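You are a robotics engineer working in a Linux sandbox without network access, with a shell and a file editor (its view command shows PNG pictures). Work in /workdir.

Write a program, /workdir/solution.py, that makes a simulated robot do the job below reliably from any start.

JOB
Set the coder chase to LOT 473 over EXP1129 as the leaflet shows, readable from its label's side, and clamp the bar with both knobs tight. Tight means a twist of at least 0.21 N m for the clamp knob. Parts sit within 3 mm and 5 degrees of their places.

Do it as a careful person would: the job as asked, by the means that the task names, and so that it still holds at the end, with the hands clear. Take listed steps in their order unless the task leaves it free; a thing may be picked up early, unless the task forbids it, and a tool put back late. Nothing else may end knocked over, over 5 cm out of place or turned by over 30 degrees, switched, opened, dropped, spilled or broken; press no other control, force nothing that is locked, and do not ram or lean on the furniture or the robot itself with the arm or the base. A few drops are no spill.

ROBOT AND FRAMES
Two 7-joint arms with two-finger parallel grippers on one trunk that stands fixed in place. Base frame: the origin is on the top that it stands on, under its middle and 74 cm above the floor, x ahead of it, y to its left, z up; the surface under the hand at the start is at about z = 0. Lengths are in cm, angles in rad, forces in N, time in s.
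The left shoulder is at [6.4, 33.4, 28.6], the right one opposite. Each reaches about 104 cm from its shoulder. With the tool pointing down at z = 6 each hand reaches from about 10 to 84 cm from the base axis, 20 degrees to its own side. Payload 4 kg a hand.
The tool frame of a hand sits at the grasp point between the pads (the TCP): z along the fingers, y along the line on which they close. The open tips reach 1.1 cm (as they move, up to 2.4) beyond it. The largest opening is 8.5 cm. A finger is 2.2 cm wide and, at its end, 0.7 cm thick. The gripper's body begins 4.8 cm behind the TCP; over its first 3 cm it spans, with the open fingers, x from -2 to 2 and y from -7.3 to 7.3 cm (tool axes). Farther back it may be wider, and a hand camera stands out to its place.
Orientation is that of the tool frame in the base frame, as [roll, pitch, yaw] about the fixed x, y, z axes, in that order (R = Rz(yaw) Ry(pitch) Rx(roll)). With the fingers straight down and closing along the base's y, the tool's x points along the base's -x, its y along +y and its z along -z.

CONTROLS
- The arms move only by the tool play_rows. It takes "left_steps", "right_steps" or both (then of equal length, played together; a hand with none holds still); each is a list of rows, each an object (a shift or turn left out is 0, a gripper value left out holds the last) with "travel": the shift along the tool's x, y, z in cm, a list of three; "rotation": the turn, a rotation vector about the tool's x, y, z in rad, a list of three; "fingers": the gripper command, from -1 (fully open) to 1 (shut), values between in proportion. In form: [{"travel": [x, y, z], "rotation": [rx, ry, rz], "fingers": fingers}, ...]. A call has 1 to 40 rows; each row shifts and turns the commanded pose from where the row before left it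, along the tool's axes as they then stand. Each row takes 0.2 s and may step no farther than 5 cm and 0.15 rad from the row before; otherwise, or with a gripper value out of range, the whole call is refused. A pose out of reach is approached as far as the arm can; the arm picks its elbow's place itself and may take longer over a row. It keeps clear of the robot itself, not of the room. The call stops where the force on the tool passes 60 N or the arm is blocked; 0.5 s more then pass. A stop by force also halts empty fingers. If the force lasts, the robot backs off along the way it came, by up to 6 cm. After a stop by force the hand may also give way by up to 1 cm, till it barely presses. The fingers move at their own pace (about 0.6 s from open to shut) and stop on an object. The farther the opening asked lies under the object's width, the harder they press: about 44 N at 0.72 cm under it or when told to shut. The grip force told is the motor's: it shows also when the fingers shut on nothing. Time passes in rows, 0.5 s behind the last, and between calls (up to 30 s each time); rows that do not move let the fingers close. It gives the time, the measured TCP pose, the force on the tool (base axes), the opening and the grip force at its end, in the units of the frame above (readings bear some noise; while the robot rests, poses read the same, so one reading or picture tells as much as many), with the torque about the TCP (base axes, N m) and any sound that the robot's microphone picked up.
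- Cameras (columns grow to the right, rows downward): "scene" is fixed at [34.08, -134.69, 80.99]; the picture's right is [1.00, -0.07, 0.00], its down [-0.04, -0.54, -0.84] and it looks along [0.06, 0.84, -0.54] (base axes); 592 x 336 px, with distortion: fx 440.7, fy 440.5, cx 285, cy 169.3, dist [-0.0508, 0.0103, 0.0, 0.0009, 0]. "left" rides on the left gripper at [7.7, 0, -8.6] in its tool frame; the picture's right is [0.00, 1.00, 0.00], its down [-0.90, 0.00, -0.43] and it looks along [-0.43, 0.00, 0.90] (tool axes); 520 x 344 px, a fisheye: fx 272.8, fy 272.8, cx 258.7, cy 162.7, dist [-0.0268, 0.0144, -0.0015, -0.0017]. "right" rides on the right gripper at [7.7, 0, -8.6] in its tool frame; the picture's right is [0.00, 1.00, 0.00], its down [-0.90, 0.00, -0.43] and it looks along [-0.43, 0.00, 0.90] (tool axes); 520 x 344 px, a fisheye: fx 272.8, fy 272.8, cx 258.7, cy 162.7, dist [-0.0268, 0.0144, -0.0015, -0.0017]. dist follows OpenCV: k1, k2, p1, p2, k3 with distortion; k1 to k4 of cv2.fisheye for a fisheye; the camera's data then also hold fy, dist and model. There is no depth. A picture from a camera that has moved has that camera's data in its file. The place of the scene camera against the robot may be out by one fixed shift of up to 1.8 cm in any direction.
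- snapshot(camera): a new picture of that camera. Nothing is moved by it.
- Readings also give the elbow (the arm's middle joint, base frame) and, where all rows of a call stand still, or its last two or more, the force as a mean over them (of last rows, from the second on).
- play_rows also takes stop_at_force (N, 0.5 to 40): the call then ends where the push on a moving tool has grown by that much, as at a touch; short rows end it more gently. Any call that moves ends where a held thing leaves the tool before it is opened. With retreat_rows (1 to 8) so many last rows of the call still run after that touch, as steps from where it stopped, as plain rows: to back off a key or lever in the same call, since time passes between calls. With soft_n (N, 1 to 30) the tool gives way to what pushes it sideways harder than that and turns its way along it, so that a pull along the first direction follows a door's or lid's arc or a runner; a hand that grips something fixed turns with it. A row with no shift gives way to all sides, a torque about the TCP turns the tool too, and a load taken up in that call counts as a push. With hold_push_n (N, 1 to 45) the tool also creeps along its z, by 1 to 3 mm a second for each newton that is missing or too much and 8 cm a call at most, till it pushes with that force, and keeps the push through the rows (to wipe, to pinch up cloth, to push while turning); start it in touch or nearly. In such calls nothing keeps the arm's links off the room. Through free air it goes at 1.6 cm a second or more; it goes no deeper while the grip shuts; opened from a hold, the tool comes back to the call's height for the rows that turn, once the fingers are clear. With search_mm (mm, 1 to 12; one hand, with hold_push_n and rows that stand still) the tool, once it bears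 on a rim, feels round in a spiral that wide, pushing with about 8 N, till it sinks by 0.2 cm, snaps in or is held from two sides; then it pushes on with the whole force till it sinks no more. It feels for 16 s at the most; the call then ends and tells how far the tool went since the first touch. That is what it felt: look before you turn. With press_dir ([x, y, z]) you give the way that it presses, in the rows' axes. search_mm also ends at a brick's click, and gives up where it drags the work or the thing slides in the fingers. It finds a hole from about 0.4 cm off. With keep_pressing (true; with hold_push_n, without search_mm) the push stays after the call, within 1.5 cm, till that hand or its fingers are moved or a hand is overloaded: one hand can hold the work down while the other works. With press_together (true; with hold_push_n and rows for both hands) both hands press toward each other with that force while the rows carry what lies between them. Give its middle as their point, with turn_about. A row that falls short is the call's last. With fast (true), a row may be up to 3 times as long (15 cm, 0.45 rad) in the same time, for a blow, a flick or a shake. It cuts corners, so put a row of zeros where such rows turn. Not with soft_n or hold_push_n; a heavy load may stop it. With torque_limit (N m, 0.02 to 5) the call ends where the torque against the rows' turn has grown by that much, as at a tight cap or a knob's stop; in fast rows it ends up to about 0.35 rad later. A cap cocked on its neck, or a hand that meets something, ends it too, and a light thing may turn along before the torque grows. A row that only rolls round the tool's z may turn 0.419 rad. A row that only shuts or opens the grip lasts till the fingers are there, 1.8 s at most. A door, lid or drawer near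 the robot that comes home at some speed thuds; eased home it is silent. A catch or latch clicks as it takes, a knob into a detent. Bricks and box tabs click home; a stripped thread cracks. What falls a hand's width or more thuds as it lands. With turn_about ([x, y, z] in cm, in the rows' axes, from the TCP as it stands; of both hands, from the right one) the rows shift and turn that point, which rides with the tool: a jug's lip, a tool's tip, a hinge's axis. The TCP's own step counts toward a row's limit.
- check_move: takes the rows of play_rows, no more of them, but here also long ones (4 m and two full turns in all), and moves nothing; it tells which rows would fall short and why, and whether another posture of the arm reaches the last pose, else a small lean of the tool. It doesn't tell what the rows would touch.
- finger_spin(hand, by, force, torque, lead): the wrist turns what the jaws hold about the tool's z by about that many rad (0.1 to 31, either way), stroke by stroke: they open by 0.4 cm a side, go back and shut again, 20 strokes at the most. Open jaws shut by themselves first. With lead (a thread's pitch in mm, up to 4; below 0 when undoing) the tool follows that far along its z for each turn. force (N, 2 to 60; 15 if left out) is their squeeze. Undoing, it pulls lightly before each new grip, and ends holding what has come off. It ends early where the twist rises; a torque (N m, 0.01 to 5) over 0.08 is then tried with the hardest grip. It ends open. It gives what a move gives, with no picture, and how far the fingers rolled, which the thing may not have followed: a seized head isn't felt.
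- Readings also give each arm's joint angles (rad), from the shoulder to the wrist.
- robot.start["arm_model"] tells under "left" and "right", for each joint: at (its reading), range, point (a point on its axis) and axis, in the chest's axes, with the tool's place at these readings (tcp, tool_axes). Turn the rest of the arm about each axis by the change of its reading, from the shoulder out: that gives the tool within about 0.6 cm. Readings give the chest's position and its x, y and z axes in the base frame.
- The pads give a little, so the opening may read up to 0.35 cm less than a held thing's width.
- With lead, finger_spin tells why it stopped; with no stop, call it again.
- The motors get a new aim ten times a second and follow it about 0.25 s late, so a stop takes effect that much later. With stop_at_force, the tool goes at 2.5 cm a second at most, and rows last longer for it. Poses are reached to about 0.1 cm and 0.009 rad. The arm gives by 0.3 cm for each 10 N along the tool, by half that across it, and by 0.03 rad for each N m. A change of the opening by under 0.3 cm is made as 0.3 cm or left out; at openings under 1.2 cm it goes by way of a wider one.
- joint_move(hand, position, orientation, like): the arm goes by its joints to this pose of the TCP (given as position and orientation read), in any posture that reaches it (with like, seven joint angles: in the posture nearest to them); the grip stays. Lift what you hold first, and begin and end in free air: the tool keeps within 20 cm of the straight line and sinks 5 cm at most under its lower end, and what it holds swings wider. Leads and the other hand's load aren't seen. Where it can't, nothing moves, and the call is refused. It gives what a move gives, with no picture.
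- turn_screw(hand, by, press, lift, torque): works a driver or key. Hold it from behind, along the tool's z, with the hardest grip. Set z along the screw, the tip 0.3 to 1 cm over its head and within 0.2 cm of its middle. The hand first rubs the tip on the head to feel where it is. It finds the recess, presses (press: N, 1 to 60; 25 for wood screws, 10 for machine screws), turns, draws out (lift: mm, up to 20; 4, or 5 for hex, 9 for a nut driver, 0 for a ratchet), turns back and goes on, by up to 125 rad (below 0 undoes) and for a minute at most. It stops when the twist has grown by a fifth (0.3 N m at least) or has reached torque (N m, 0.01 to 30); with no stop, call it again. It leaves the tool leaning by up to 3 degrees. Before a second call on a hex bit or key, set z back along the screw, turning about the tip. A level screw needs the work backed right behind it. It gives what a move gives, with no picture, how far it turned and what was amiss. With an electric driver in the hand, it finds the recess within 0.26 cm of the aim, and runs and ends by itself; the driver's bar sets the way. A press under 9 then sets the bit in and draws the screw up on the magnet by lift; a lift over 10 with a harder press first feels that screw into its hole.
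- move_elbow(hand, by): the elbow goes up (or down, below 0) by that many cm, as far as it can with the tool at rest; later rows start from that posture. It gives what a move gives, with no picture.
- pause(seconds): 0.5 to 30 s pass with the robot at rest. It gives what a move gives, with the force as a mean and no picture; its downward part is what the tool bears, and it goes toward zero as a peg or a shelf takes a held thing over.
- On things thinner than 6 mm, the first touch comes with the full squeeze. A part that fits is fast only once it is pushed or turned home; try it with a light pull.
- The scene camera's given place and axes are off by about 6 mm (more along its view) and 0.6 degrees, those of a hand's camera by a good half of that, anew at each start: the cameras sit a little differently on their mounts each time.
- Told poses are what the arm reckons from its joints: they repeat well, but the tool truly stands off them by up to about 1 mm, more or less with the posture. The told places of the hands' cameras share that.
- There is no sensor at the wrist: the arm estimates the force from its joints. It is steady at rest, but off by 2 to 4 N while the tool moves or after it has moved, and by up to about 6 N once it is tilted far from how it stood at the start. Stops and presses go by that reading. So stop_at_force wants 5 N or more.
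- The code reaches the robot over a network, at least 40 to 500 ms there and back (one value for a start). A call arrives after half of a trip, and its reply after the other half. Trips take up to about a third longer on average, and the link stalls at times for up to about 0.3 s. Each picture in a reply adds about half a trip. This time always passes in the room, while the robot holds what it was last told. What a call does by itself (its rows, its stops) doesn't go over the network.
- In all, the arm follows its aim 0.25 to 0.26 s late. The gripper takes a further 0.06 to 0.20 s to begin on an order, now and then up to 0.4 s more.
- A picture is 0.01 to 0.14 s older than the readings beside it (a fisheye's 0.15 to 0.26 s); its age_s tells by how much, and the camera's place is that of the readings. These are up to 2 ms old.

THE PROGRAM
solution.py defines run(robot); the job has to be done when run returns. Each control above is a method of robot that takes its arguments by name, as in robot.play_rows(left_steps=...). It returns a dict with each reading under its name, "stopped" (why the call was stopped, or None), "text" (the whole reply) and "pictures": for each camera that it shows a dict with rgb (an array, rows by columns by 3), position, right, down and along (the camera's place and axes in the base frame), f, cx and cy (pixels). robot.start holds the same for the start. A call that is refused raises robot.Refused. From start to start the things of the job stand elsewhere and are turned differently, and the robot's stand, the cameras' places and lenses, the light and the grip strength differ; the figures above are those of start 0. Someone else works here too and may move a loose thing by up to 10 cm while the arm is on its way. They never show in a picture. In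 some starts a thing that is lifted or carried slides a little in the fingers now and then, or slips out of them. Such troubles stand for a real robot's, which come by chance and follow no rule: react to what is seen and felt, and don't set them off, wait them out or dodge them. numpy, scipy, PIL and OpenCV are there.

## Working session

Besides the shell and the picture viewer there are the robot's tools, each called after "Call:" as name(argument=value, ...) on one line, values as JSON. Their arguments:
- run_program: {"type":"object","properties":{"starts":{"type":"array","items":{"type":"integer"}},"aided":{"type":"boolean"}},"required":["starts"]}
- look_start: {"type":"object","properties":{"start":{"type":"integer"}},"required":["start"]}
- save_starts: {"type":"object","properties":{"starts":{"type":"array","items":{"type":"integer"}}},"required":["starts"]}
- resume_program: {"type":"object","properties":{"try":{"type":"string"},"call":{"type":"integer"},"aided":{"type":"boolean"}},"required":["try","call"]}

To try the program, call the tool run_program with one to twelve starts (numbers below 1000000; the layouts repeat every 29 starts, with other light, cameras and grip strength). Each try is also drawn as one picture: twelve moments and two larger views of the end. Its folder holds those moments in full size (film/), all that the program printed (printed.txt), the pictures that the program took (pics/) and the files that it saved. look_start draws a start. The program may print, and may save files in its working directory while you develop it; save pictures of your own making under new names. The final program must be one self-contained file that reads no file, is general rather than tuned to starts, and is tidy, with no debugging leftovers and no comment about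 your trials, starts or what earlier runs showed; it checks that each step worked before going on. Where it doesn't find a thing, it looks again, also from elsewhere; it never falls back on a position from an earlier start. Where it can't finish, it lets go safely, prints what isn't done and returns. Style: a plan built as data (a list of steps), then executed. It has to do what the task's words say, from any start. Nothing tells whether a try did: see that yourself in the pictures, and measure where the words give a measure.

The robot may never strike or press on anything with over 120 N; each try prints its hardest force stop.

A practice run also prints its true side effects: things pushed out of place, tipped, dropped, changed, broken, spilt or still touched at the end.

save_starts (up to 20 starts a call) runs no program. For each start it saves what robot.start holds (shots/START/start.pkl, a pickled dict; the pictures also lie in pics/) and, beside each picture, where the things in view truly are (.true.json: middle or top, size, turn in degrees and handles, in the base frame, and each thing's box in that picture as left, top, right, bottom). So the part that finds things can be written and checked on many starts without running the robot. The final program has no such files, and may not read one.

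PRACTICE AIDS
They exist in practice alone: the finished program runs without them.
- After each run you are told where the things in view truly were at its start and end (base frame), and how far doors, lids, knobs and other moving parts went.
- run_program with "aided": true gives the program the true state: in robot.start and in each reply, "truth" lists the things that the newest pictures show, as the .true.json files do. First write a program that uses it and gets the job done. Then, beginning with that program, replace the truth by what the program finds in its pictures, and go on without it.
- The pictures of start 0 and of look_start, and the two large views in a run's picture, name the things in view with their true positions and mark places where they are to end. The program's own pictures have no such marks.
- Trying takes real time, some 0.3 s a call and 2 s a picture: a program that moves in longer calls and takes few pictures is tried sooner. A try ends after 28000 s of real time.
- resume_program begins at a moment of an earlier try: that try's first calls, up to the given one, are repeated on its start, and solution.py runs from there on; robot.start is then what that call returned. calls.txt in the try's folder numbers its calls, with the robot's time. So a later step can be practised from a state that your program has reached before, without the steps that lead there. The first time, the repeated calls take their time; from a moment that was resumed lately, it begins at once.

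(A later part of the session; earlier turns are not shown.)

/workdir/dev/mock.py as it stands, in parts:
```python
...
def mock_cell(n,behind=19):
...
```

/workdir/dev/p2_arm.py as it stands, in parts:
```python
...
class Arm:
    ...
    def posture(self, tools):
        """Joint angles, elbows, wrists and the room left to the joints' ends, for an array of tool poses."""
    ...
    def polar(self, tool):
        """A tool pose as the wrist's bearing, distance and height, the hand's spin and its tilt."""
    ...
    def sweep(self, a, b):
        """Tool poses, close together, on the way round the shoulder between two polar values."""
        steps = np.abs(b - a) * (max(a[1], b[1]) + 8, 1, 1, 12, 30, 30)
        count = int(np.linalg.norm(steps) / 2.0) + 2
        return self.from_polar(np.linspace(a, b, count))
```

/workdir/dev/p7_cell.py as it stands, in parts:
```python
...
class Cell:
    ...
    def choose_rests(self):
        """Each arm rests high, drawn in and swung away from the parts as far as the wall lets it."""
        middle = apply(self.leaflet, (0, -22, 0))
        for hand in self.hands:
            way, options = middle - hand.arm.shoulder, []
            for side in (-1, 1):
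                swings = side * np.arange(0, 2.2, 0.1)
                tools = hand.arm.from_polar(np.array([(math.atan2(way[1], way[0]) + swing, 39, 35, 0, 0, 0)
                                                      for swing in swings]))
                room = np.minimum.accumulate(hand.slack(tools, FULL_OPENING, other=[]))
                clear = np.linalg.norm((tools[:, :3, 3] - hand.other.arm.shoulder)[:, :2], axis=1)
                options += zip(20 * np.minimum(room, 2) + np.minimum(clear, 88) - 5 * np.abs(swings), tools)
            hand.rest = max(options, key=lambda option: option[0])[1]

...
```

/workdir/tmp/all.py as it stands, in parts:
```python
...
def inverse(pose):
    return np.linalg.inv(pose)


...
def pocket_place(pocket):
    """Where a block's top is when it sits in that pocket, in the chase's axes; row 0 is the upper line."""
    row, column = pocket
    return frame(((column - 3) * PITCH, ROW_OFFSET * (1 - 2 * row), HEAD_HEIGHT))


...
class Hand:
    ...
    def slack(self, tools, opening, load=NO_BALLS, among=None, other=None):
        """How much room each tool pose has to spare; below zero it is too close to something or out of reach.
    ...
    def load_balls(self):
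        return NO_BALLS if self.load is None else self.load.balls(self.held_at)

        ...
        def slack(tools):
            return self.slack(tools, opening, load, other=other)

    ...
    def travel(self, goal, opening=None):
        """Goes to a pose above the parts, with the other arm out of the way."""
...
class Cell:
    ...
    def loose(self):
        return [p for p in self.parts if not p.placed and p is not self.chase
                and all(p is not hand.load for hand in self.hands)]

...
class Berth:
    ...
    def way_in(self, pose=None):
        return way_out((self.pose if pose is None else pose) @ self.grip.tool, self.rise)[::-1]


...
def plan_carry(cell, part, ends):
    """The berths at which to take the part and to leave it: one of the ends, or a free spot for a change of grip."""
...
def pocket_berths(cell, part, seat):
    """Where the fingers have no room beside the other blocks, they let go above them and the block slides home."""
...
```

```bash
cd /workdir && echo 'def D(*a): pass' >> dev/mock.py && cat > tmp/a.py <<'E'
exec(open('/workdir/dev/mock.py').read())
m,c=mock_cell(18);c.chase.pose[2,3]=2.7
for h in c.hands: h.calibrated=True;print(h.name,h.arm.polar(h.rest))
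for sg,p in(('L',(0,0)),('O',(0,1))):
    part=[p for p in c.loose() if p.sign==sg][0];seat=c.chase.pose@pocket_place(p)
    for i in range(3):
        ends=pocket_berths(c,part,seat);a,b=plan_carry(c,part,ends);h=a.hand;h.berth=a
        print(sg,h.name,h.polar,h.arm.polar(a.way_in()[0]),h.arm.polar(b.way_in()[0]),a.cost,b.cost)
        m.r[h.name+'_gripper_width']=a.opening;h.travel(a.way_in()[0]);h.load,h.held_at=part,inverse(a.grip.tool);m.r[h.name+'_gripper_width']=a.grip.width
        try: h.travel(b.way_in()[0])
        except Trouble as e:
            S=h.arm.sweep(h.polar,h.arm.polar(b.way_in()[0]));print(e,h.slack(S,2.8,h.load_balls()),h.arm.posture(S)[3]);raise SystemExit
        h.load=None;part.pose=b.pose
        if b in ends: break
    part.placed=True
E
python3 tmp/a.py
```

```text
left [ 0.4 39.  35.   0.   0.  -0. ]
right [ 0.68 39.   35.   -0.    0.   -0.  ]
L right [ 0.88 33.   38.   -2.1  -0.   -0.  ] [ 1.74 56.51 15.38  1.08 -0.   -0.  ] [ 1.75 55.69 15.38 -2.53  0.    0.  ] 0.0 0.0
L right [ 1.75 55.69 15.38 -2.53 -0.    0.  ] [ 1.69 51.16 15.25  0.67  0.1  -0.13] [ 1.3  69.61 15.65  2.73  0.06  0.15] 0.8200000000000001 0.8200000000000001
O left [ 0.4 39.  35.  -0.  -0.   0. ] [ 0.77 45.26 15.38  0.98 -0.   -0.  ] [-1.38 41.58 15.38  0.6  -0.   -0.  ] 0.0 0.0
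no free way for the left hand [ 0.6   0.6   0.6   0.6   0.6   0.6   0.6   0.6   0.6   0.6   0.6   0.6   0.6   0.6   0.6   0.6   0.6   0.6   0.6   0.6   0.6   0.6   0.6   0.6   0.6   0.6   0.6   0.6
  0.6   0.6   0.6   0.6   0.6   0.6   0.6   0.6   0.6  -0.42 -1.59 -2.49 -2.95 -3.13 -3.25 -4.15 -5.4  -5.9  -5.79 -5.63 -5.38 -4.68 -4.68 -4.68 -3.55 -1.95 -0.32  0.6
  0.6   0.6   0.6 ] [0.76 0.76 0.76 0.76 0.76 0.75 0.75 0.75 0.75 0.74 0.74 0.74 0.74 0.74 0.73 0.73 0.73 0.73 0.73 0.72 0.72 0.72 0.72 0.71 0.71 0.71 0.71 0.71 0.7  0.7  0.7  0.7  0.7
 0.69 0.69 0.69 0.69 0.68 0.68 0.68 0.68 0.68 0.67 0.67 0.67 0.67 0.67 0.66 0.66 0.66 0.66 0.65 0.65 0.65 0.65 0.65 0.64 0.64 0.64]
```

```bash
cd /workdir && cat >> tmp/a.py <<'E'
E
sed -i 's/S=h.arm.sweep(h.polar,h.arm.polar(b.way_in()\[0\]));print(e,h.slack(S,2.8,h.load_balls()),h.arm.posture(S)\[3\]);raise SystemExit/print(e)\n            for out in (26,30,34,38,42,46): print(out,h.slack(h.arm.from_polar(np.array([(b,out,15.4,.6,0,0) for b in np.arange(-1.5,-.4,.1)])),2.8,h.load_balls()))\n            raise SystemExit/' tmp/a.py && python3 tmp/a.py | tail -7; sed -i 's/swing, 39, 35, 0, 0, 0)/swing, 41, 41, 0, 0, 0)/' dev/p7_cell.py; python3 tmp/a.py | tail -12
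```

```text
no free way for the left hand
26 [-0.33 -0.23  0.62  0.62  0.62  0.62  0.62  0.62  0.62  0.62  0.62]
30 [-3.4  -1.45  0.62  0.62  0.62  0.62  0.62  0.62  0.62  0.62  0.62]
34 [-3.83 -0.77  0.62  0.62  0.16 -1.31 -1.42  0.62  0.62  0.62  0.62]
38 [-1.17  0.62  0.62 -1.1  -3.17 -4.7  -4.48 -0.31  0.62  0.62  0.62]
42 [ 0.62  0.62  0.62 -1.64 -4.7  -5.26 -5.5  -2.92 -2.16  0.23  0.62]
46 [ 0.62  0.62  0.62 -1.75 -5.7  -7.28 -7.73 -6.6  -5.46 -1.25  0.4 ]
left [ 0.4 41.  41.   0.   0.  -0. ]
right [ 0.68 41.   41.   -0.    0.   -0.  ]
L right [ 0.88 33.   38.   -2.1  -0.   -0.  ] [ 1.74 56.51 15.38  1.08 -0.   -0.  ] [ 1.75 55.69 15.38 -2.53  0.    0.  ] 0.0 0.0
L right [ 1.75 55.69 15.38 -2.53 -0.    0.  ] [ 1.69 51.16 15.25  0.67  0.1  -0.13] [ 1.3  69.61 15.65  2.73  0.06  0.15] 0.8200000000000001 0.8200000000000001
O left [ 0.4 41.  41.   0.  -0.   0. ] [ 0.33 38.04 10.78 -1.72  0.54 -0.08] [ 0.46 32.75 12.33  0.43 -0.23  0.5 ] 2.6 7.199999999999999
```

```bash
cd /workdir; ls dev tmp | head -80; wc -l dev/p*.py; cat dev/build.sh; cat dev/p0*.py dev/p1*.py dev/p2*.py
```

```text
dev:
base.py
build.sh
ed.py
ex1.py
ex2.py
ex3.py
ex4.py
ex5.py
ex6.py
lg
load.py
mock.py
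p0_head.py
p1_geom.py
p2_arm.py
p3_picture.py
p4_room.py
p5_parts.py
p6_hand.py
p7_cell.py
p8_grips.py
p9_job.py
wrap.py
x.py

tmp:
a.png
a.py
all.py
b.png
close.pkl
g1.py
g2.py
g3.py
held.py
keep_solution.py
m.py
m0.png
m12.png
m18.png
m2.py
m24.png
m3.py
m6.png
o1
o2
p5_old.py
post.py
rooms.pkl
s0_left.png
s0_right.png
s0_scene.png
signs.pkl
top.py
v.png
   18 dev/p0_head.py
  118 dev/p1_geom.py
  127 dev/p2_arm.py
  278 dev/p3_picture.py
   75 dev/p4_room.py
  312 dev/p5_parts.py
  245 dev/p6_hand.py
  215 dev/p7_cell.py
  171 dev/p8_grips.py
  318 dev/p9_job.py
 1877 total
#!/bin/bash
# dev/build.sh final  -> tidy file;  dev/build.sh [extra.py] -> with recorder
cd /workdir
if [ "$1" = final ]; then cat dev/p[0-9]*.py | grep -v '#D$' > solution.py; else cat dev/p[0-9]*.py "$@" dev/wrap.py > solution.py; fi
python3 -c "import ast;ast.parse(open('solution.py').read())"; wc -l solution.py
"""Set the coder chase to LOT 473 over EXP1129 and clamp the bar with both knobs.

Lengths are in cm, angles in rad, forces in N.  The job is the list PLAN at the end of this file.
"""
import collections
import contextlib
import copy
import heapq
import itertools
import math
from dataclasses import dataclass, field

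import cv2
import numpy as np
from scipy.ndimage import map_coordinates
from scipy.optimize import least_squares
from scipy.spatial.transform import Rotation

# ---------------------------------------------------------------- geometry

UP = np.array([0.0, 0.0, 1.0])


class Trouble(Exception):
    """A step did not work out."""


def wrap(angle):
    return (angle + math.pi) % (2 * math.pi) - math.pi


def turn(rotvec):
    return Rotation.from_rotvec(rotvec).as_matrix()


def turn_vector(matrix):
    return Rotation.from_matrix(matrix).as_rotvec()


def frame(position=(0, 0, 0), rotvec=(0, 0, 0)):
    """A 4 x 4 pose."""
    pose = np.eye(4)
    pose[:3, :3], pose[:3, 3] = turn(np.array(rotvec, float)), position
    return pose


def flat(x, y, yaw, z=0.0):
    """The pose of something that stands level."""
    return frame((x, y, z), (0, 0, yaw))


def yaw_of(pose):
    return math.atan2(pose[1, 0], pose[0, 0])


def inverse(pose):
    return np.linalg.inv(pose)


def apply(pose, points):
    return np.asarray(points, float) @ pose[:3, :3].T + pose[:3, 3]


def shifted(pose, shift):
    """The pose moved along the base axes."""
    return frame(shift) @ pose


def raised(pose, height):
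    return shifted(pose, (0, 0, height))


def apart(a, b):
    """Distance and angle between two poses."""
    return np.linalg.norm(a[:3, 3] - b[:3, 3]), np.linalg.norm(turn_vector(a[:3, :3].T @ b[:3, :3]))


def between(a, b, share):
    """The pose part of the straight way from a to b."""
    step = inverse(a) @ b
    return a @ frame(step[:3, 3] * share, turn_vector(step[:3, :3]) * share)


def pointing_down(x, y, z, yaw, lean=0.0):
    """A tool pose with the camera toward yaw, leaning about the line on which the fingers close."""
    return flat(x, y, yaw, z) @ frame(rotvec=(math.pi, 0, 0)) @ frame(rotvec=(0, lean, 0))


@dataclass
class Box:
    pose: np.ndarray
    half: np.ndarray

    def distance(self, points):
        beyond = np.abs((points - self.pose[:3, 3]) @ self.pose[:3, :3]) - self.half
        return np.linalg.norm(np.maximum(beyond, 0), axis=-1) + np.minimum(beyond.max(axis=-1), 0)

    def hides(self, eye, points):
        """Whether the box lies between the eye and each point."""
        start = (eye - self.pose[:3, 3]) @ self.pose[:3, :3]
        way = (points - eye) @ self.pose[:3, :3]
        way = np.where(np.abs(way) < 1e-9, 1e-9, way)
        a, b = (-self.half - start) / way, (self.half - start) / way
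        enter, leave = np.minimum(a, b).max(axis=-1), np.maximum(a, b).min(axis=-1)
        return (enter < leave) & (enter < 0.998) & (leave > 0)


def box(pose, low, high):
    """A box between two corners that are given in the axes of pose."""
    low, high = np.array(low, float), np.array(high, float)
    return Box(pose @ frame((low + high) / 2), (high - low) / 2)


@dataclass
class Rod:
    a: np.ndarray
    b: np.ndarray
    radius: float

    def distance(self, points):
        way = self.b - self.a
        share = np.clip((points - self.a) @ way / max(way @ way, 1e-9), 0, 1)
        return np.linalg.norm(points - self.a - share[..., None] * way, axis=-1) - self.radius

    def hides(self, eye, points):
        sight, way, gap = points - eye, self.b - self.a, eye - self.a
        ss, sw, sg = (sight * sight).sum(-1), sight @ way, sight @ gap
        share = np.clip((ss * (way @ gap) - sw * sg) / np.maximum(ss * (way @ way) - sw * sw, 1e-9), 0, 1)
        along = np.clip((sw * share - sg) / ss, 0, 1)
        return self.distance(eye + along[..., None] * sight) < 0


def rod(a, b, radius):
    return Rod(np.array(a, float), np.array(b, float), radius)


# ---------------------------------------------------------------- the robot's body

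FULL_OPENING = 8.5
MAST = [rod((0, 0, 9), (-16, 0, 74), 2.3), rod((-16, 0, 74), (-16, 0, 92), 3.0),
        rod((0, 0, 0), (0, 0, 4), 4.6), box(np.eye(4), (-11.5, -3.2, 8.5), (8.2, 3.2, 13))]
PALM = np.array([(0, 0, -9.5, 4.1), (0, 0, -13, 4.1), (0, 0, -17, 4.1), (0, 0, -21, 4.1), (0, 0, -26, 4.6),
                 (7.7, 0, -10.2, 2.4), (4.8, 0, -12, 1.6), (-4.4, 0, -11.5, 2.3),
                 (5.6, -3, -17, 2.3), (5.6, 0, -17, 2.3), (5.6, 3, -17, 2.3)])


def tip_reach(opening):
    """How far the finger tips stand beyond the TCP: they swing forward as they close."""
    return math.sqrt(5.712 ** 2 - (min(opening, FULL_OPENING) / 2 - 0.49) ** 2) - 3.24


def hand_balls(opening):
    """Balls (x, y, z, radius) in the tool's axes that cover the hand."""
    tip, half, balls = tip_reach(opening), opening / 2, []
    for side in (-1, 1):
        balls += [(x, side * (half + 0.35), tip - back, 0.4) for x in (-0.75, 0, 0.75) for back in (0.4, 1.1)]
        balls += [(x, side * (half + 0.6), tip - 2.3, 0.8) for x in (-0.45, 0.45)]
        balls += [(0, side * (half + 1.2), tip - 4.6, 1.7), (0, side * (0.55 * half + 3.0), -5.5, 2.0)]
    return np.vstack([balls, PALM])


def finger_boxes(tool, opening):
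    """What the fingers and their links cover in the hand's own pictures."""
    tip, half, boxes = tip_reach(opening), opening / 2, [box(tool, (-2.2, -4.5, -9), (2.2, 4.5, -4.6))]
    for side in (-1, 1):
        for width, inner, outer, near, far in ((1.2, -0.05, 0.9, 0.1, -1.5), (1.2, -0.05, 1.5, -1.5, -3.9),
                                               (2.0, -0.2, 3.6, -3.4, -9)):
            low, high = sorted((side * (half + inner), side * (half + outer)))
            boxes.append(box(tool, (-width, low, tip + far), (width, high, tip + near)))
    return boxes


class Arm:
    """The links of one arm, for postures with the elbow straight above the line from shoulder to wrist."""

    def __init__(self, name, start):
        model = start["arm_model"][name]
        points, axes = np.array(model["point"]), np.array(model["axis"])
        tcp = np.array(model["tcp"])
        for j, angle in enumerate(model["at"]):
            back = turn(-axes[j] / np.linalg.norm(axes[j]) * angle)
            points[j + 1:] = (points[j + 1:] - points[j]) @ back.T + points[j]
            axes[j + 1:] = axes[j + 1:] @ back.T
            tcp = back @ (tcp - points[j]) + points[j]
        self.name = name
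        self.signs = np.sign(axes.sum(axis=1))
        self.limits = np.array(model["range"])
        self.shoulder = np.array([*points[0, :2], points[1, 2]]) + start["chest position"]
        self.upper, self.fore = points[3, 2] - points[1, 2], points[5, 2] - points[3, 2]
        self.hand = tcp[2] - points[5, 2]

    def posture(self, tools):
        """Joint angles, elbows, wrists and the room left to the joints' ends, for an array of tool poses."""
        wrists = tools[:, :3, 3] - self.hand * tools[:, :3, 2]
        way = wrists - self.shoulder
        length, out = np.linalg.norm(way, axis=1), np.hypot(way[:, 0], way[:, 1])
        bend = (length ** 2 - self.upper ** 2 - self.fore ** 2) / (2 * self.upper * self.fore)
        q = np.zeros((len(tools), 7))
        q[:, 0], q[:, 3] = np.arctan2(way[:, 1], way[:, 0]), np.arccos(np.clip(bend, -1, 1))
        q[:, 1] = np.arctan2(out, way[:, 2]) - np.arctan2(self.fore * np.sin(q[:, 3]),
                                                          self.upper + self.fore * np.cos(q[:, 3]))
        forearm = Rotation.from_euler("ZY", np.c_[q[:, 0], q[:, 1] + q[:, 3]]).as_matrix()
        rest = forearm.transpose(0, 2, 1) @ tools[:, :3, :3] * (-1, -1, 1)
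        side = np.where(rest[:, 0, 2] < 0, -1, 1)
        q[:, 4] = np.arctan2(side * rest[:, 1, 2], side * rest[:, 0, 2])
        q[:, 5] = side * np.arccos(np.clip(rest[:, 2, 2], -1, 1))
        q[:, 6] = np.arctan2(side * rest[:, 2, 1], -side * rest[:, 2, 0])
        elbows = self.shoulder + self.upper * np.c_[np.sin(q[:, 1]) * np.cos(q[:, 0]),
                                                    np.sin(q[:, 1]) * np.sin(q[:, 0]), np.cos(q[:, 1])]
        q *= self.signs
        room = np.minimum(q - self.limits[:, 0], self.limits[:, 1] - q) - (0.2, 0.1, 0, 0.015, 0.1, 0.08, 0.1)
        room[:, 3] = np.minimum(room[:, 3], q[:, 3] - 0.25)
        return q, elbows, wrists, room.min(axis=1)

    def slant(self, tools):
        """How far the upper arm leans out.  While it stands upright, a swing round the shoulder winds the arm up."""
        return self.posture(tools)[0][:, 1] * self.signs[1]

    def link_balls(self, elbows, wrists):
        """Centres and radii of the balls that cover the upper arm and the forearm."""
        shares = np.linspace(0, 1, 7)[None, :, None]
        upper = self.shoulder + (elbows[:, None] - self.shoulder) * shares[:, 2:]
        fore = elbows[:, None] + (wrists - elbows)[:, None] * shares[:, 1:]
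        return np.concatenate([upper, fore], axis=1), np.array([6, 6, 6, 6.5, 7, 6, 5.5, 5, 5, 5, 5.5])

    def column(self):
        return [rod((*self.shoulder[:2], 0), self.shoulder - 12 * UP, 4.8),
                rod(self.shoulder - 10 * UP, self.shoulder, 6.0)]

    def solids(self, tool, elbow):
        """The arm as it stands in the way of the other one, or of a camera."""
        wrist = tool[:3, 3] - self.hand * tool[:3, 2]
        return self.column() + [rod(self.shoulder, elbow, 6.0), rod(elbow, wrist, 5.5),
                                rod(wrist, apply(tool, (0, 0, -10)), 5.0)]

    def polar(self, tool):
        """A tool pose as the wrist's bearing, distance and height, the hand's spin and its tilt."""
        way = tool[:3, 3] - self.hand * tool[:3, 2] - self.shoulder
        bearing = math.atan2(way[1], way[0])
        axes = turn(-bearing * UP) @ tool[:3, :3]
        pivot = np.cross(-UP, axes[:, 2])
        tilt = pivot * math.acos(np.clip(-axes[2, 2], -1, 1)) / max(np.linalg.norm(pivot), 1e-9)
        return np.array([bearing, math.hypot(*way[:2]), way[2], yaw_of(turn(-tilt) @ axes), *tilt[:2]])

    def from_polar(self, values):
        """The tool poses for an array of polar values."""
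        bearing, out, height, spin = values[:, :4].T
        zero = np.zeros(len(values))
        axes = (Rotation.from_rotvec(np.c_[zero, zero, bearing]) * Rotation.from_rotvec(np.c_[values[:, 4:], zero])
                * Rotation.from_rotvec(np.c_[zero, zero, spin])).as_matrix() * (1, -1, -1)
        tools = np.tile(np.eye(4), (len(values), 1, 1))
        tools[:, :3, :3] = axes
        tools[:, :3, 3] = (self.shoulder + np.c_[out * np.cos(bearing), out * np.sin(bearing), height]
                           + self.hand * axes[:, :, 2])
        return tools

    def sweep(self, a, b):
        """Tool poses, close together, on the way round the shoulder between two polar values."""
        steps = np.abs(b - a) * (max(a[1], b[1]) + 8, 1, 1, 12, 30, 30)
        count = int(np.linalg.norm(steps) / 2.0) + 2
        return self.from_polar(np.linspace(a, b, count))
```

```bash
cd /workdir; cat dev/p3*.py dev/p4*.py
```

```text
# ---------------------------------------------------------------- pictures


class Picture:
    """A picture with its camera, and the solids that are known to stand in its view."""

    def __init__(self, data, blockers, tint=None):
        axes = np.array([data["right"], data["down"], data["along"]], float).T
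        self.told = frame(data["position"], Rotation.from_matrix(axes).as_rotvec())
        self.pose = self.told
        self.focal, self.centre = np.array([data["f"], data["fy"]]), np.array([data["cx"], data["cy"]])
        self.lens, self.fisheye = np.array(data["dist"], float), data["model"] == "fisheye"
        self.blockers = list(blockers)
        self.rgb = data["rgb"].astype(np.float32)
        logs = np.log(cv2.GaussianBlur(self.rgb, (0, 0), 0.7) + 6)
        blue, light = logs[..., 2] - logs[..., 0], logs[..., 1]
        self.tint = self.bench_tint(blue, light) if tint is None else tint
        bench = (np.abs(blue - self.tint) < 0.07) & (light > 3.9)
        self.level = np.median(light[bench]) if bench.mean() > 0.02 else np.percentile(light, 65)
        # Both are zero on the bench's blue top, whatever the light and the camera's colour cast.
        self.blue, self.light = blue - self.tint, light - self.level

    @staticmethod
    def bench_tint(blue, light):
        values = blue[(light > 3.9) & (blue < 1.0)]
        tint = np.percentile(values, 90)
        for _ in range(5):
            tint = np.median(values[np.abs(values - tint) <= 0.1])
        return tint

    @property
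    def eye(self):
        return self.pose[:3, 3]

    def project(self, points, pose=None):
        pose = self.pose if pose is None else pose
        local = (points - pose[:3, 3]) @ pose[:3, :3]
        side, k = np.hypot(local[..., 0], local[..., 1]) + 1e-9, self.lens
        if self.fisheye:
            angle = np.arctan2(side, local[..., 2])
            radius = angle * np.polyval([k[3], k[2], k[1], k[0], 1], np.minimum(angle, 1.3) ** 2)
        else:
            slope = side / np.maximum(local[..., 2], 1e-3)
            radius = slope * np.polyval([k[4], k[1], k[0], 1], np.minimum(slope, 1.5) ** 2)
        return self.centre + self.focal * local[..., :2] * (radius / side)[..., None]

    def inside(self, pixels, border=3):
        size = np.array(self.rgb.shape[1::-1])
        within = ((pixels > border) & (pixels < size - 1 - border)).all(axis=-1)
        return within & (np.linalg.norm(pixels - self.centre, axis=-1) < 1.05 * self.focal[0])

    def sees(self, points, also=()):
        seen = self.inside(self.project(points))
        for solid in (*self.blockers, *also):
            seen[seen] = ~solid.hides(self.eye, points[seen])
        return seen

    def sample(self, image, pixels):
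        grid = pixels.astype(np.float32).reshape(-1, pixels.shape[-2], 2)
        values = cv2.remap(image, grid, None, cv2.INTER_LINEAR, borderMode=cv2.BORDER_REPLICATE)
        return values.reshape(pixels.shape[:-1] + image.shape[2:])

    def at(self, image, points):
        return self.sample(image, self.project(points))

    def sharpness(self, points):
        """Pixels to the centimetre on a level face, along its most foreshortened way."""
        way = self.eye - points
        return self.focal[0] * way[..., 2] / (way * way).sum(axis=-1)


def lattice(xs, ys, z=0.0):
    """Points in rows of equal y."""
    x, y = np.meshgrid(xs, ys)
    return np.stack([x, y, np.full(x.shape, z, float)], axis=-1)


def lattice_index(points, spots):
    """Rows and columns of the lattice points nearest to the spots."""
    index = np.round((spots - points[0, 0])[..., 1::-1] / (points[0, 1, 0] - points[0, 0, 0])).astype(int)
    return tuple(np.clip(index, 0, np.array(points.shape[:2]) - 1).T)


def span(half, step):
    count = round(half / step)
    return np.arange(-count, count + 1) * step


def blur(image, sigma):
    return cv2.GaussianBlur(np.asarray(image, np.float32), (0, 0), sigma)


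def best_matches(layers, pattern, points, yaws, count=1, gap=6.0):
    """Where a pattern, turned by any of the yaws, answers most to maps that lie over a lattice of points.

    pattern(x, y) gives one weight for each map.  The result is a list of (score, pose), best first.
    """
    step = points[0, 1, 0] - points[0, 0, 0]
    local = lattice(span(pattern.radius, step), span(pattern.radius, step))
    best, best_yaw = np.full(points.shape[:2], -np.inf), np.zeros(points.shape[:2])
    for yaw in yaws:
        x, y, _ = np.moveaxis(local @ turn(yaw * UP), -1, 0)
        weights = [np.asarray(w, np.float32) for w in pattern(x, y, yaw)]
        score = sum(cv2.filter2D(np.asarray(layer, np.float32), -1, w, borderType=cv2.BORDER_CONSTANT)
                    for layer, w in zip(layers, weights)) * step ** 2
        best_yaw[score > best] = yaw
        best = np.maximum(best, score)
    found = []
    for _ in range(count):
        index = np.unravel_index(best.argmax(), best.shape)
        found.append((best[index], flat(*points[index][:2], best_yaw[index])))
        best[np.linalg.norm(points - points[index], axis=-1) < gap] = -np.inf
    return found


def within(x, y, half_x, half_y, soft=0.25):
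    """1 inside a rectangle about the origin, 0 outside, with a soft rim."""
    return np.clip((half_x - np.abs(x)) / soft + 0.5, 0, 1) * np.clip((half_y - np.abs(y)) / soft + 0.5, 0, 1)


def bench_shows(picture, points):
    """Whether the picture has the bench's colour at each point."""
    return (np.abs(picture.at(picture.blue, points)) < 0.12) & (picture.at(picture.light, points) > -0.7)


def mosaic(pictures, points, feature, also=()):
    """The mean of feature(picture) over the pictures that see each point, weighted by their sharpness."""
    total, weight = 0.0, 0.0
    for picture in pictures:
        share = picture.sees(points, also) * np.maximum(picture.sharpness(points), 0) ** 2
        total, weight = total + share * feature(picture), weight + share
    return total / (weight + 1.0), np.sqrt(weight)


@dataclass
class Outline:
    """Points on a thing's edges, each with the way along its edge and the way in which a picture's value rises."""
    channel: str
    points: np.ndarray
    along: np.ndarray
    rising: np.ndarray
    least: float
    rim: bool = False
    either: bool = False

    @staticmethod
    def of(channel, sides, step, least, sign=1, rim=False):
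        """From sides (a, b) that go anticlockwise round an area; sign is 1 where the value is higher outside.

        With sign 0 it may be higher on either side.  Of a rim, only the sides count behind which the camera sees the bench.
        """
        points, along = [], []
        for a, b in np.array(sides, float):
            length = np.linalg.norm(b - a)
            count = max(1, round(length / step))
            points += [a + (b - a) * (i + 0.5) / count for i in range(count)]
            along += [(b - a) / length] * count
        rising = (sign or 1) * np.cross(along, UP)
        return Outline(channel, np.array(points), np.array(along), rising, least, rim, not sign)


def rectangle(x, y, z, half_x, half_y, trim=0.25):
    """Its four sides, without the corners."""
    corners = np.array([(x - half_x, y - half_y, z), (x + half_x, y - half_y, z),
                        (x + half_x, y + half_y, z), (x - half_x, y + half_y, z)])
    sides = []
    for a, b in zip(corners, np.roll(corners, -1, axis=0)):
        cut = trim * (b - a) / np.linalg.norm(b - a)
        sides.append((a + cut, b - cut))
    return sides


def circle(x, y, z, radius, count=16):
    corners = [(x + radius * math.cos(a), y + radius * math.sin(a), z) for a in np.linspace(0, 2 * math.pi, count + 1)]
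    return list(zip(corners, corners[1:]))


@dataclass
class Sighting:
    """Where a picture shows the points of an outline; only the place across each edge counts."""
    picture: Picture
    points: np.ndarray
    pixels: np.ndarray
    across: np.ndarray
    sought: int

    def errors(self, pose, camera=None):
        return ((self.picture.project(apply(pose, self.points), camera) - self.pixels) * self.across).sum(axis=1)


def sight(picture, pose, outline, reach, own=()):
    """Looks for each point of the outline up to reach from where it should show."""
    seen = picture.sees(apply(pose, outline.points), [Box(pose @ b.pose, b.half) for b in own])
    if outline.rim:
        seen &= ((apply(inverse(pose), picture.eye) - outline.points) * np.cross(outline.along, UP)).sum(axis=1) < 0
    points = outline.points[seen]
    if not len(points):
        return Sighting(picture, points, np.zeros((0, 2)), np.zeros((0, 2)), 0)
    pixels = picture.project(apply(pose, points))
    along, rising = (picture.project(apply(pose, points + 0.1 * way[seen])) - pixels
                     for way in (outline.along, outline.rising))
    along /= np.linalg.norm(along, axis=1, keepdims=True)
    across = along[:, ::-1] * (1, -1)
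    scale = (across * rising).sum(axis=1)
    across *= np.sign(scale)[:, None]
    reaches = np.maximum(np.abs(scale) * 10 * reach, 1.5)[:, None]
    offsets = span(reaches.max() + 1.5, 0.25)
    line = pixels[:, None] + across[:, None] * offsets[:, None]
    image = getattr(picture, outline.channel)
    profile = sum(picture.sample(image, line + along[:, None] * s) for s in (-1, 0, 1)) / 3
    slope = np.gradient(cv2.GaussianBlur(profile, (9, 1), 2.0), axis=1) * 4
    slope = np.abs(slope) if outline.either else slope
    peak = (slope > np.roll(slope, 1, 1)) & (slope >= np.roll(slope, -1, 1)) & (np.abs(offsets) <= reaches)
    worth = np.where(peak & (slope > outline.least), slope * (1 - 0.6 * (offsets / reaches) ** 2), 0)
    rows = np.flatnonzero(worth.max(axis=1) > 0)
    columns = worth[rows].argmax(axis=1)
    before, top, after = (slope[rows, columns + k] for k in (-1, 0, 1))
    found = offsets[columns] + 0.125 * (before - after) / (before - 2 * top + after)
    return Sighting(picture, points[rows], pixels[rows] + across[rows] * found[:, None], across[rows], len(points))


def nudged(pose, values):
    return pose @ frame(values[:3], values[3:6])


def refine(errors, start):
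    """The values near the start that make the errors least; one unit of each is about as far as it may be off."""
    return least_squares(lambda v: np.concatenate([v - 10, errors(v - 10)]), start + 10, diff_step=0.002,
                         max_nfev=25).x - 10


def softened(errors, scale):
    """Errors that count less and less beyond the scale."""
    return np.sign(errors) * np.sqrt(np.log1p((errors / scale) ** 2))


def fit_outlines(pictures, pose, outlines, spread, reaches, own=()):
    """The pose at which the outlines best meet the pictures' edges, and the share of each outline that does.

    spread says how far the pose may be off along and about its own axes.
    """
    spread, values = np.array(spread, float), np.zeros(6)
    for reach in reaches:
        groups = [[sight(p, nudged(pose, values * spread), outline, reach, own) for p in pictures]
                  for outline in outlines]

        def errors(v):
            moved = nudged(pose, v * spread)
            return np.concatenate([v] + [softened(s.errors(moved), max(4 * reach, 0.7)) for g in groups for s in g])
        values = least_squares(errors, values, max_nfev=15).x
    pose = nudged(pose, values * spread)
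    met = [sum((np.abs(s.errors(pose)) < max(4 * reaches[-1], 1.0)).sum() for s in group)
           / max(sum(s.sought for s in group), 8) for group in groups]
    return pose, np.array(met)


def fit_mount(pictures, pose, outlines, own):
    """How a camera truly sits on its mount, from its pictures of one thing that stands on the bench.

    The result is the camera's correction, the thing's pose and the least share of its outlines that a picture meets.
    """
    spread, values = np.array([0.4, 0.4, 0.4, 0.008, 0.008, 0.008, 1, 1, 0.05, 0.002, 0.002, 0.05]), np.zeros(12)
    for reach in (0.9, 0.6, 0.35, 0.2, 0.15):
        for picture in pictures:
            picture.pose = nudged(picture.told, values * spread)
        groups = [[sight(p, nudged(pose, (values * spread)[6:]), o, reach, own) for o in outlines] for p in pictures]

        def errors(v):
            moved, mount = nudged(pose, (v * spread)[6:]), nudged(np.eye(4), v * spread)
            return np.concatenate([v] + [softened(s.errors(moved, s.picture.told @ mount), max(4 * reach, 0.6))
                                         for group in groups for s in group])
        values = least_squares(errors, values, max_nfev=15).x
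    mount, pose = nudged(np.eye(4), values * spread), nudged(pose, (values * spread)[6:])
    met = [sum((np.abs(s.errors(pose, s.picture.told @ mount)) < 1).sum() for s in group)
           / max(sum(s.sought for s in group), 8) for group in groups]
    return mount, pose, min(met)


# ---------------------------------------------------------------- the bench and what stands on it for good

REACHED = lattice(np.arange(-25, 100, 0.5), np.arange(-95, 95, 0.5))
SHEET_WIDTH, SHEET_HEIGHT, SHEET_LEAN, WALL_BEHIND = 42.0, 31.3, math.radians(29), 19.0
TRAY_HALF, TRAY_TOP = (7.5, 5.3), 2.7


def sheet_of(leaflet):
    """The leaflet's sheet: x along its foot, y up its face."""
    return leaflet @ frame(rotvec=(math.pi / 2 - SHEET_LEAN, 0, 0))


def leaflet_solids(leaflet):
    """The sheet and its prop."""
    half = SHEET_WIDTH / 2 + 0.4
    return [box(sheet_of(leaflet), (-half, -0.4, -1.5), (half, SHEET_HEIGHT, 0.4)),
            box(leaflet, (-half, 0, -1), (half, WALL_BEHIND, 0.5)), box(leaflet, (-half, 9, 0), (half, WALL_BEHIND, 14))]


def find_wall(pictures, leaflet):
    """The back of the bench, where its blue top ends behind the leaflet."""
    sides = [((55, 0, 0), (24, 0, 0)), ((-24, 0, 0), (-55, 0, 0))]
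    wall, _ = fit_outlines(pictures, leaflet @ frame((0, WALL_BEHIND, 0)), [Outline.of("blue", sides, 2, 0.02, -1)],
                           (0, 3, 0, 0, 0, 0.1), (8, 4, 2))
    return wall


def find_leaflet(pictures):
    """The leaflet by its foot, a pale edge of its width on the blue top, and by the printed sheet above that."""
    def slope(picture, axis):
        paleness = np.clip(-picture.at(picture.blue, REACHED), 0.1, 0.3) * (picture.at(picture.light, REACHED) > -0.4)
        return np.gradient(blur(paleness, 1.2), axis=axis)

    def foot(x, y, yaw):
        along = 2 * within(x, y, SHEET_WIDTH / 2, 1.0) - within(x, y, SHEET_WIDTH / 2 + 8, 1.0)
        return -math.sin(yaw) * along, math.cos(yaw) * along
    foot.radius = SHEET_WIDTH / 2 + 9

    def printed(leaflet):
        face = apply(sheet_of(leaflet), lattice(span(19.5, 0.75), np.arange(1.5, 27, 0.75)))
        paper, seen = mosaic(pictures, face, lambda p: p.at(p.blue, face) < -0.2)
        ink, _ = mosaic(pictures, face, lambda p: p.at(np.abs(p.light - blur(p.light, 3)), face) > 0.1)
        return paper[seen > 2].mean() * min(ink[seen > 2].mean() / 0.15, 1) if (seen > 2).mean() > 0.3 else 0

    lean, half = sheet_of(np.eye(4)), SHEET_WIDTH / 2
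    outlines = []
    for side in (((-half, 0, 0), (half, 0, 0)), ((half, 1, 0), (half, 16, 0)), ((-half, 16, 0), (-half, 1, 0))):
        level = Outline.of("blue", [side], 1.5, 0.04)
        outlines.append(Outline("blue", *(apply(lean, v) for v in (level.points, level.along, level.rising)), 0.04))
    layers = [mosaic(pictures, REACHED, lambda p: slope(p, axis))[0] for axis in (1, 0)]
    best, leaflet = 0.0, None
    for _, pose in best_matches(layers, foot, REACHED, np.radians(np.arange(0, 360, 2)), count=12):
        if printed(pose) > 0.6:
            pose, met = fit_outlines(pictures, pose, outlines, (5, 2, 0, 0, 0, 0.1), (6, 3, 1.5))
            score = printed(pose) * met[0] * (met[1] + met[2]) / 2
            if score > best:
                best, leaflet = score, pose
    return leaflet, best


def find_trays(pictures):
    """The wooden trays, which hold spare type that is to be left alone."""
    points = REACHED + TRAY_TOP * UP

    def wood(picture):
        return (picture.at(picture.blue, points) < -0.6) & (picture.at(picture.light, points) > -1.0)

    def board(x, y, yaw):
        return [2 * within(x, y, *TRAY_HALF) - within(x, y, TRAY_HALF[0] + 1.5, TRAY_HALF[1] + 1.5)]
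    board.radius = 12

    found = best_matches([mosaic(pictures, points, wood)[0]], board, points, np.radians(np.arange(0, 180, 2)), 4, 12)
    return [pose for score, pose in found if score > 55]
```

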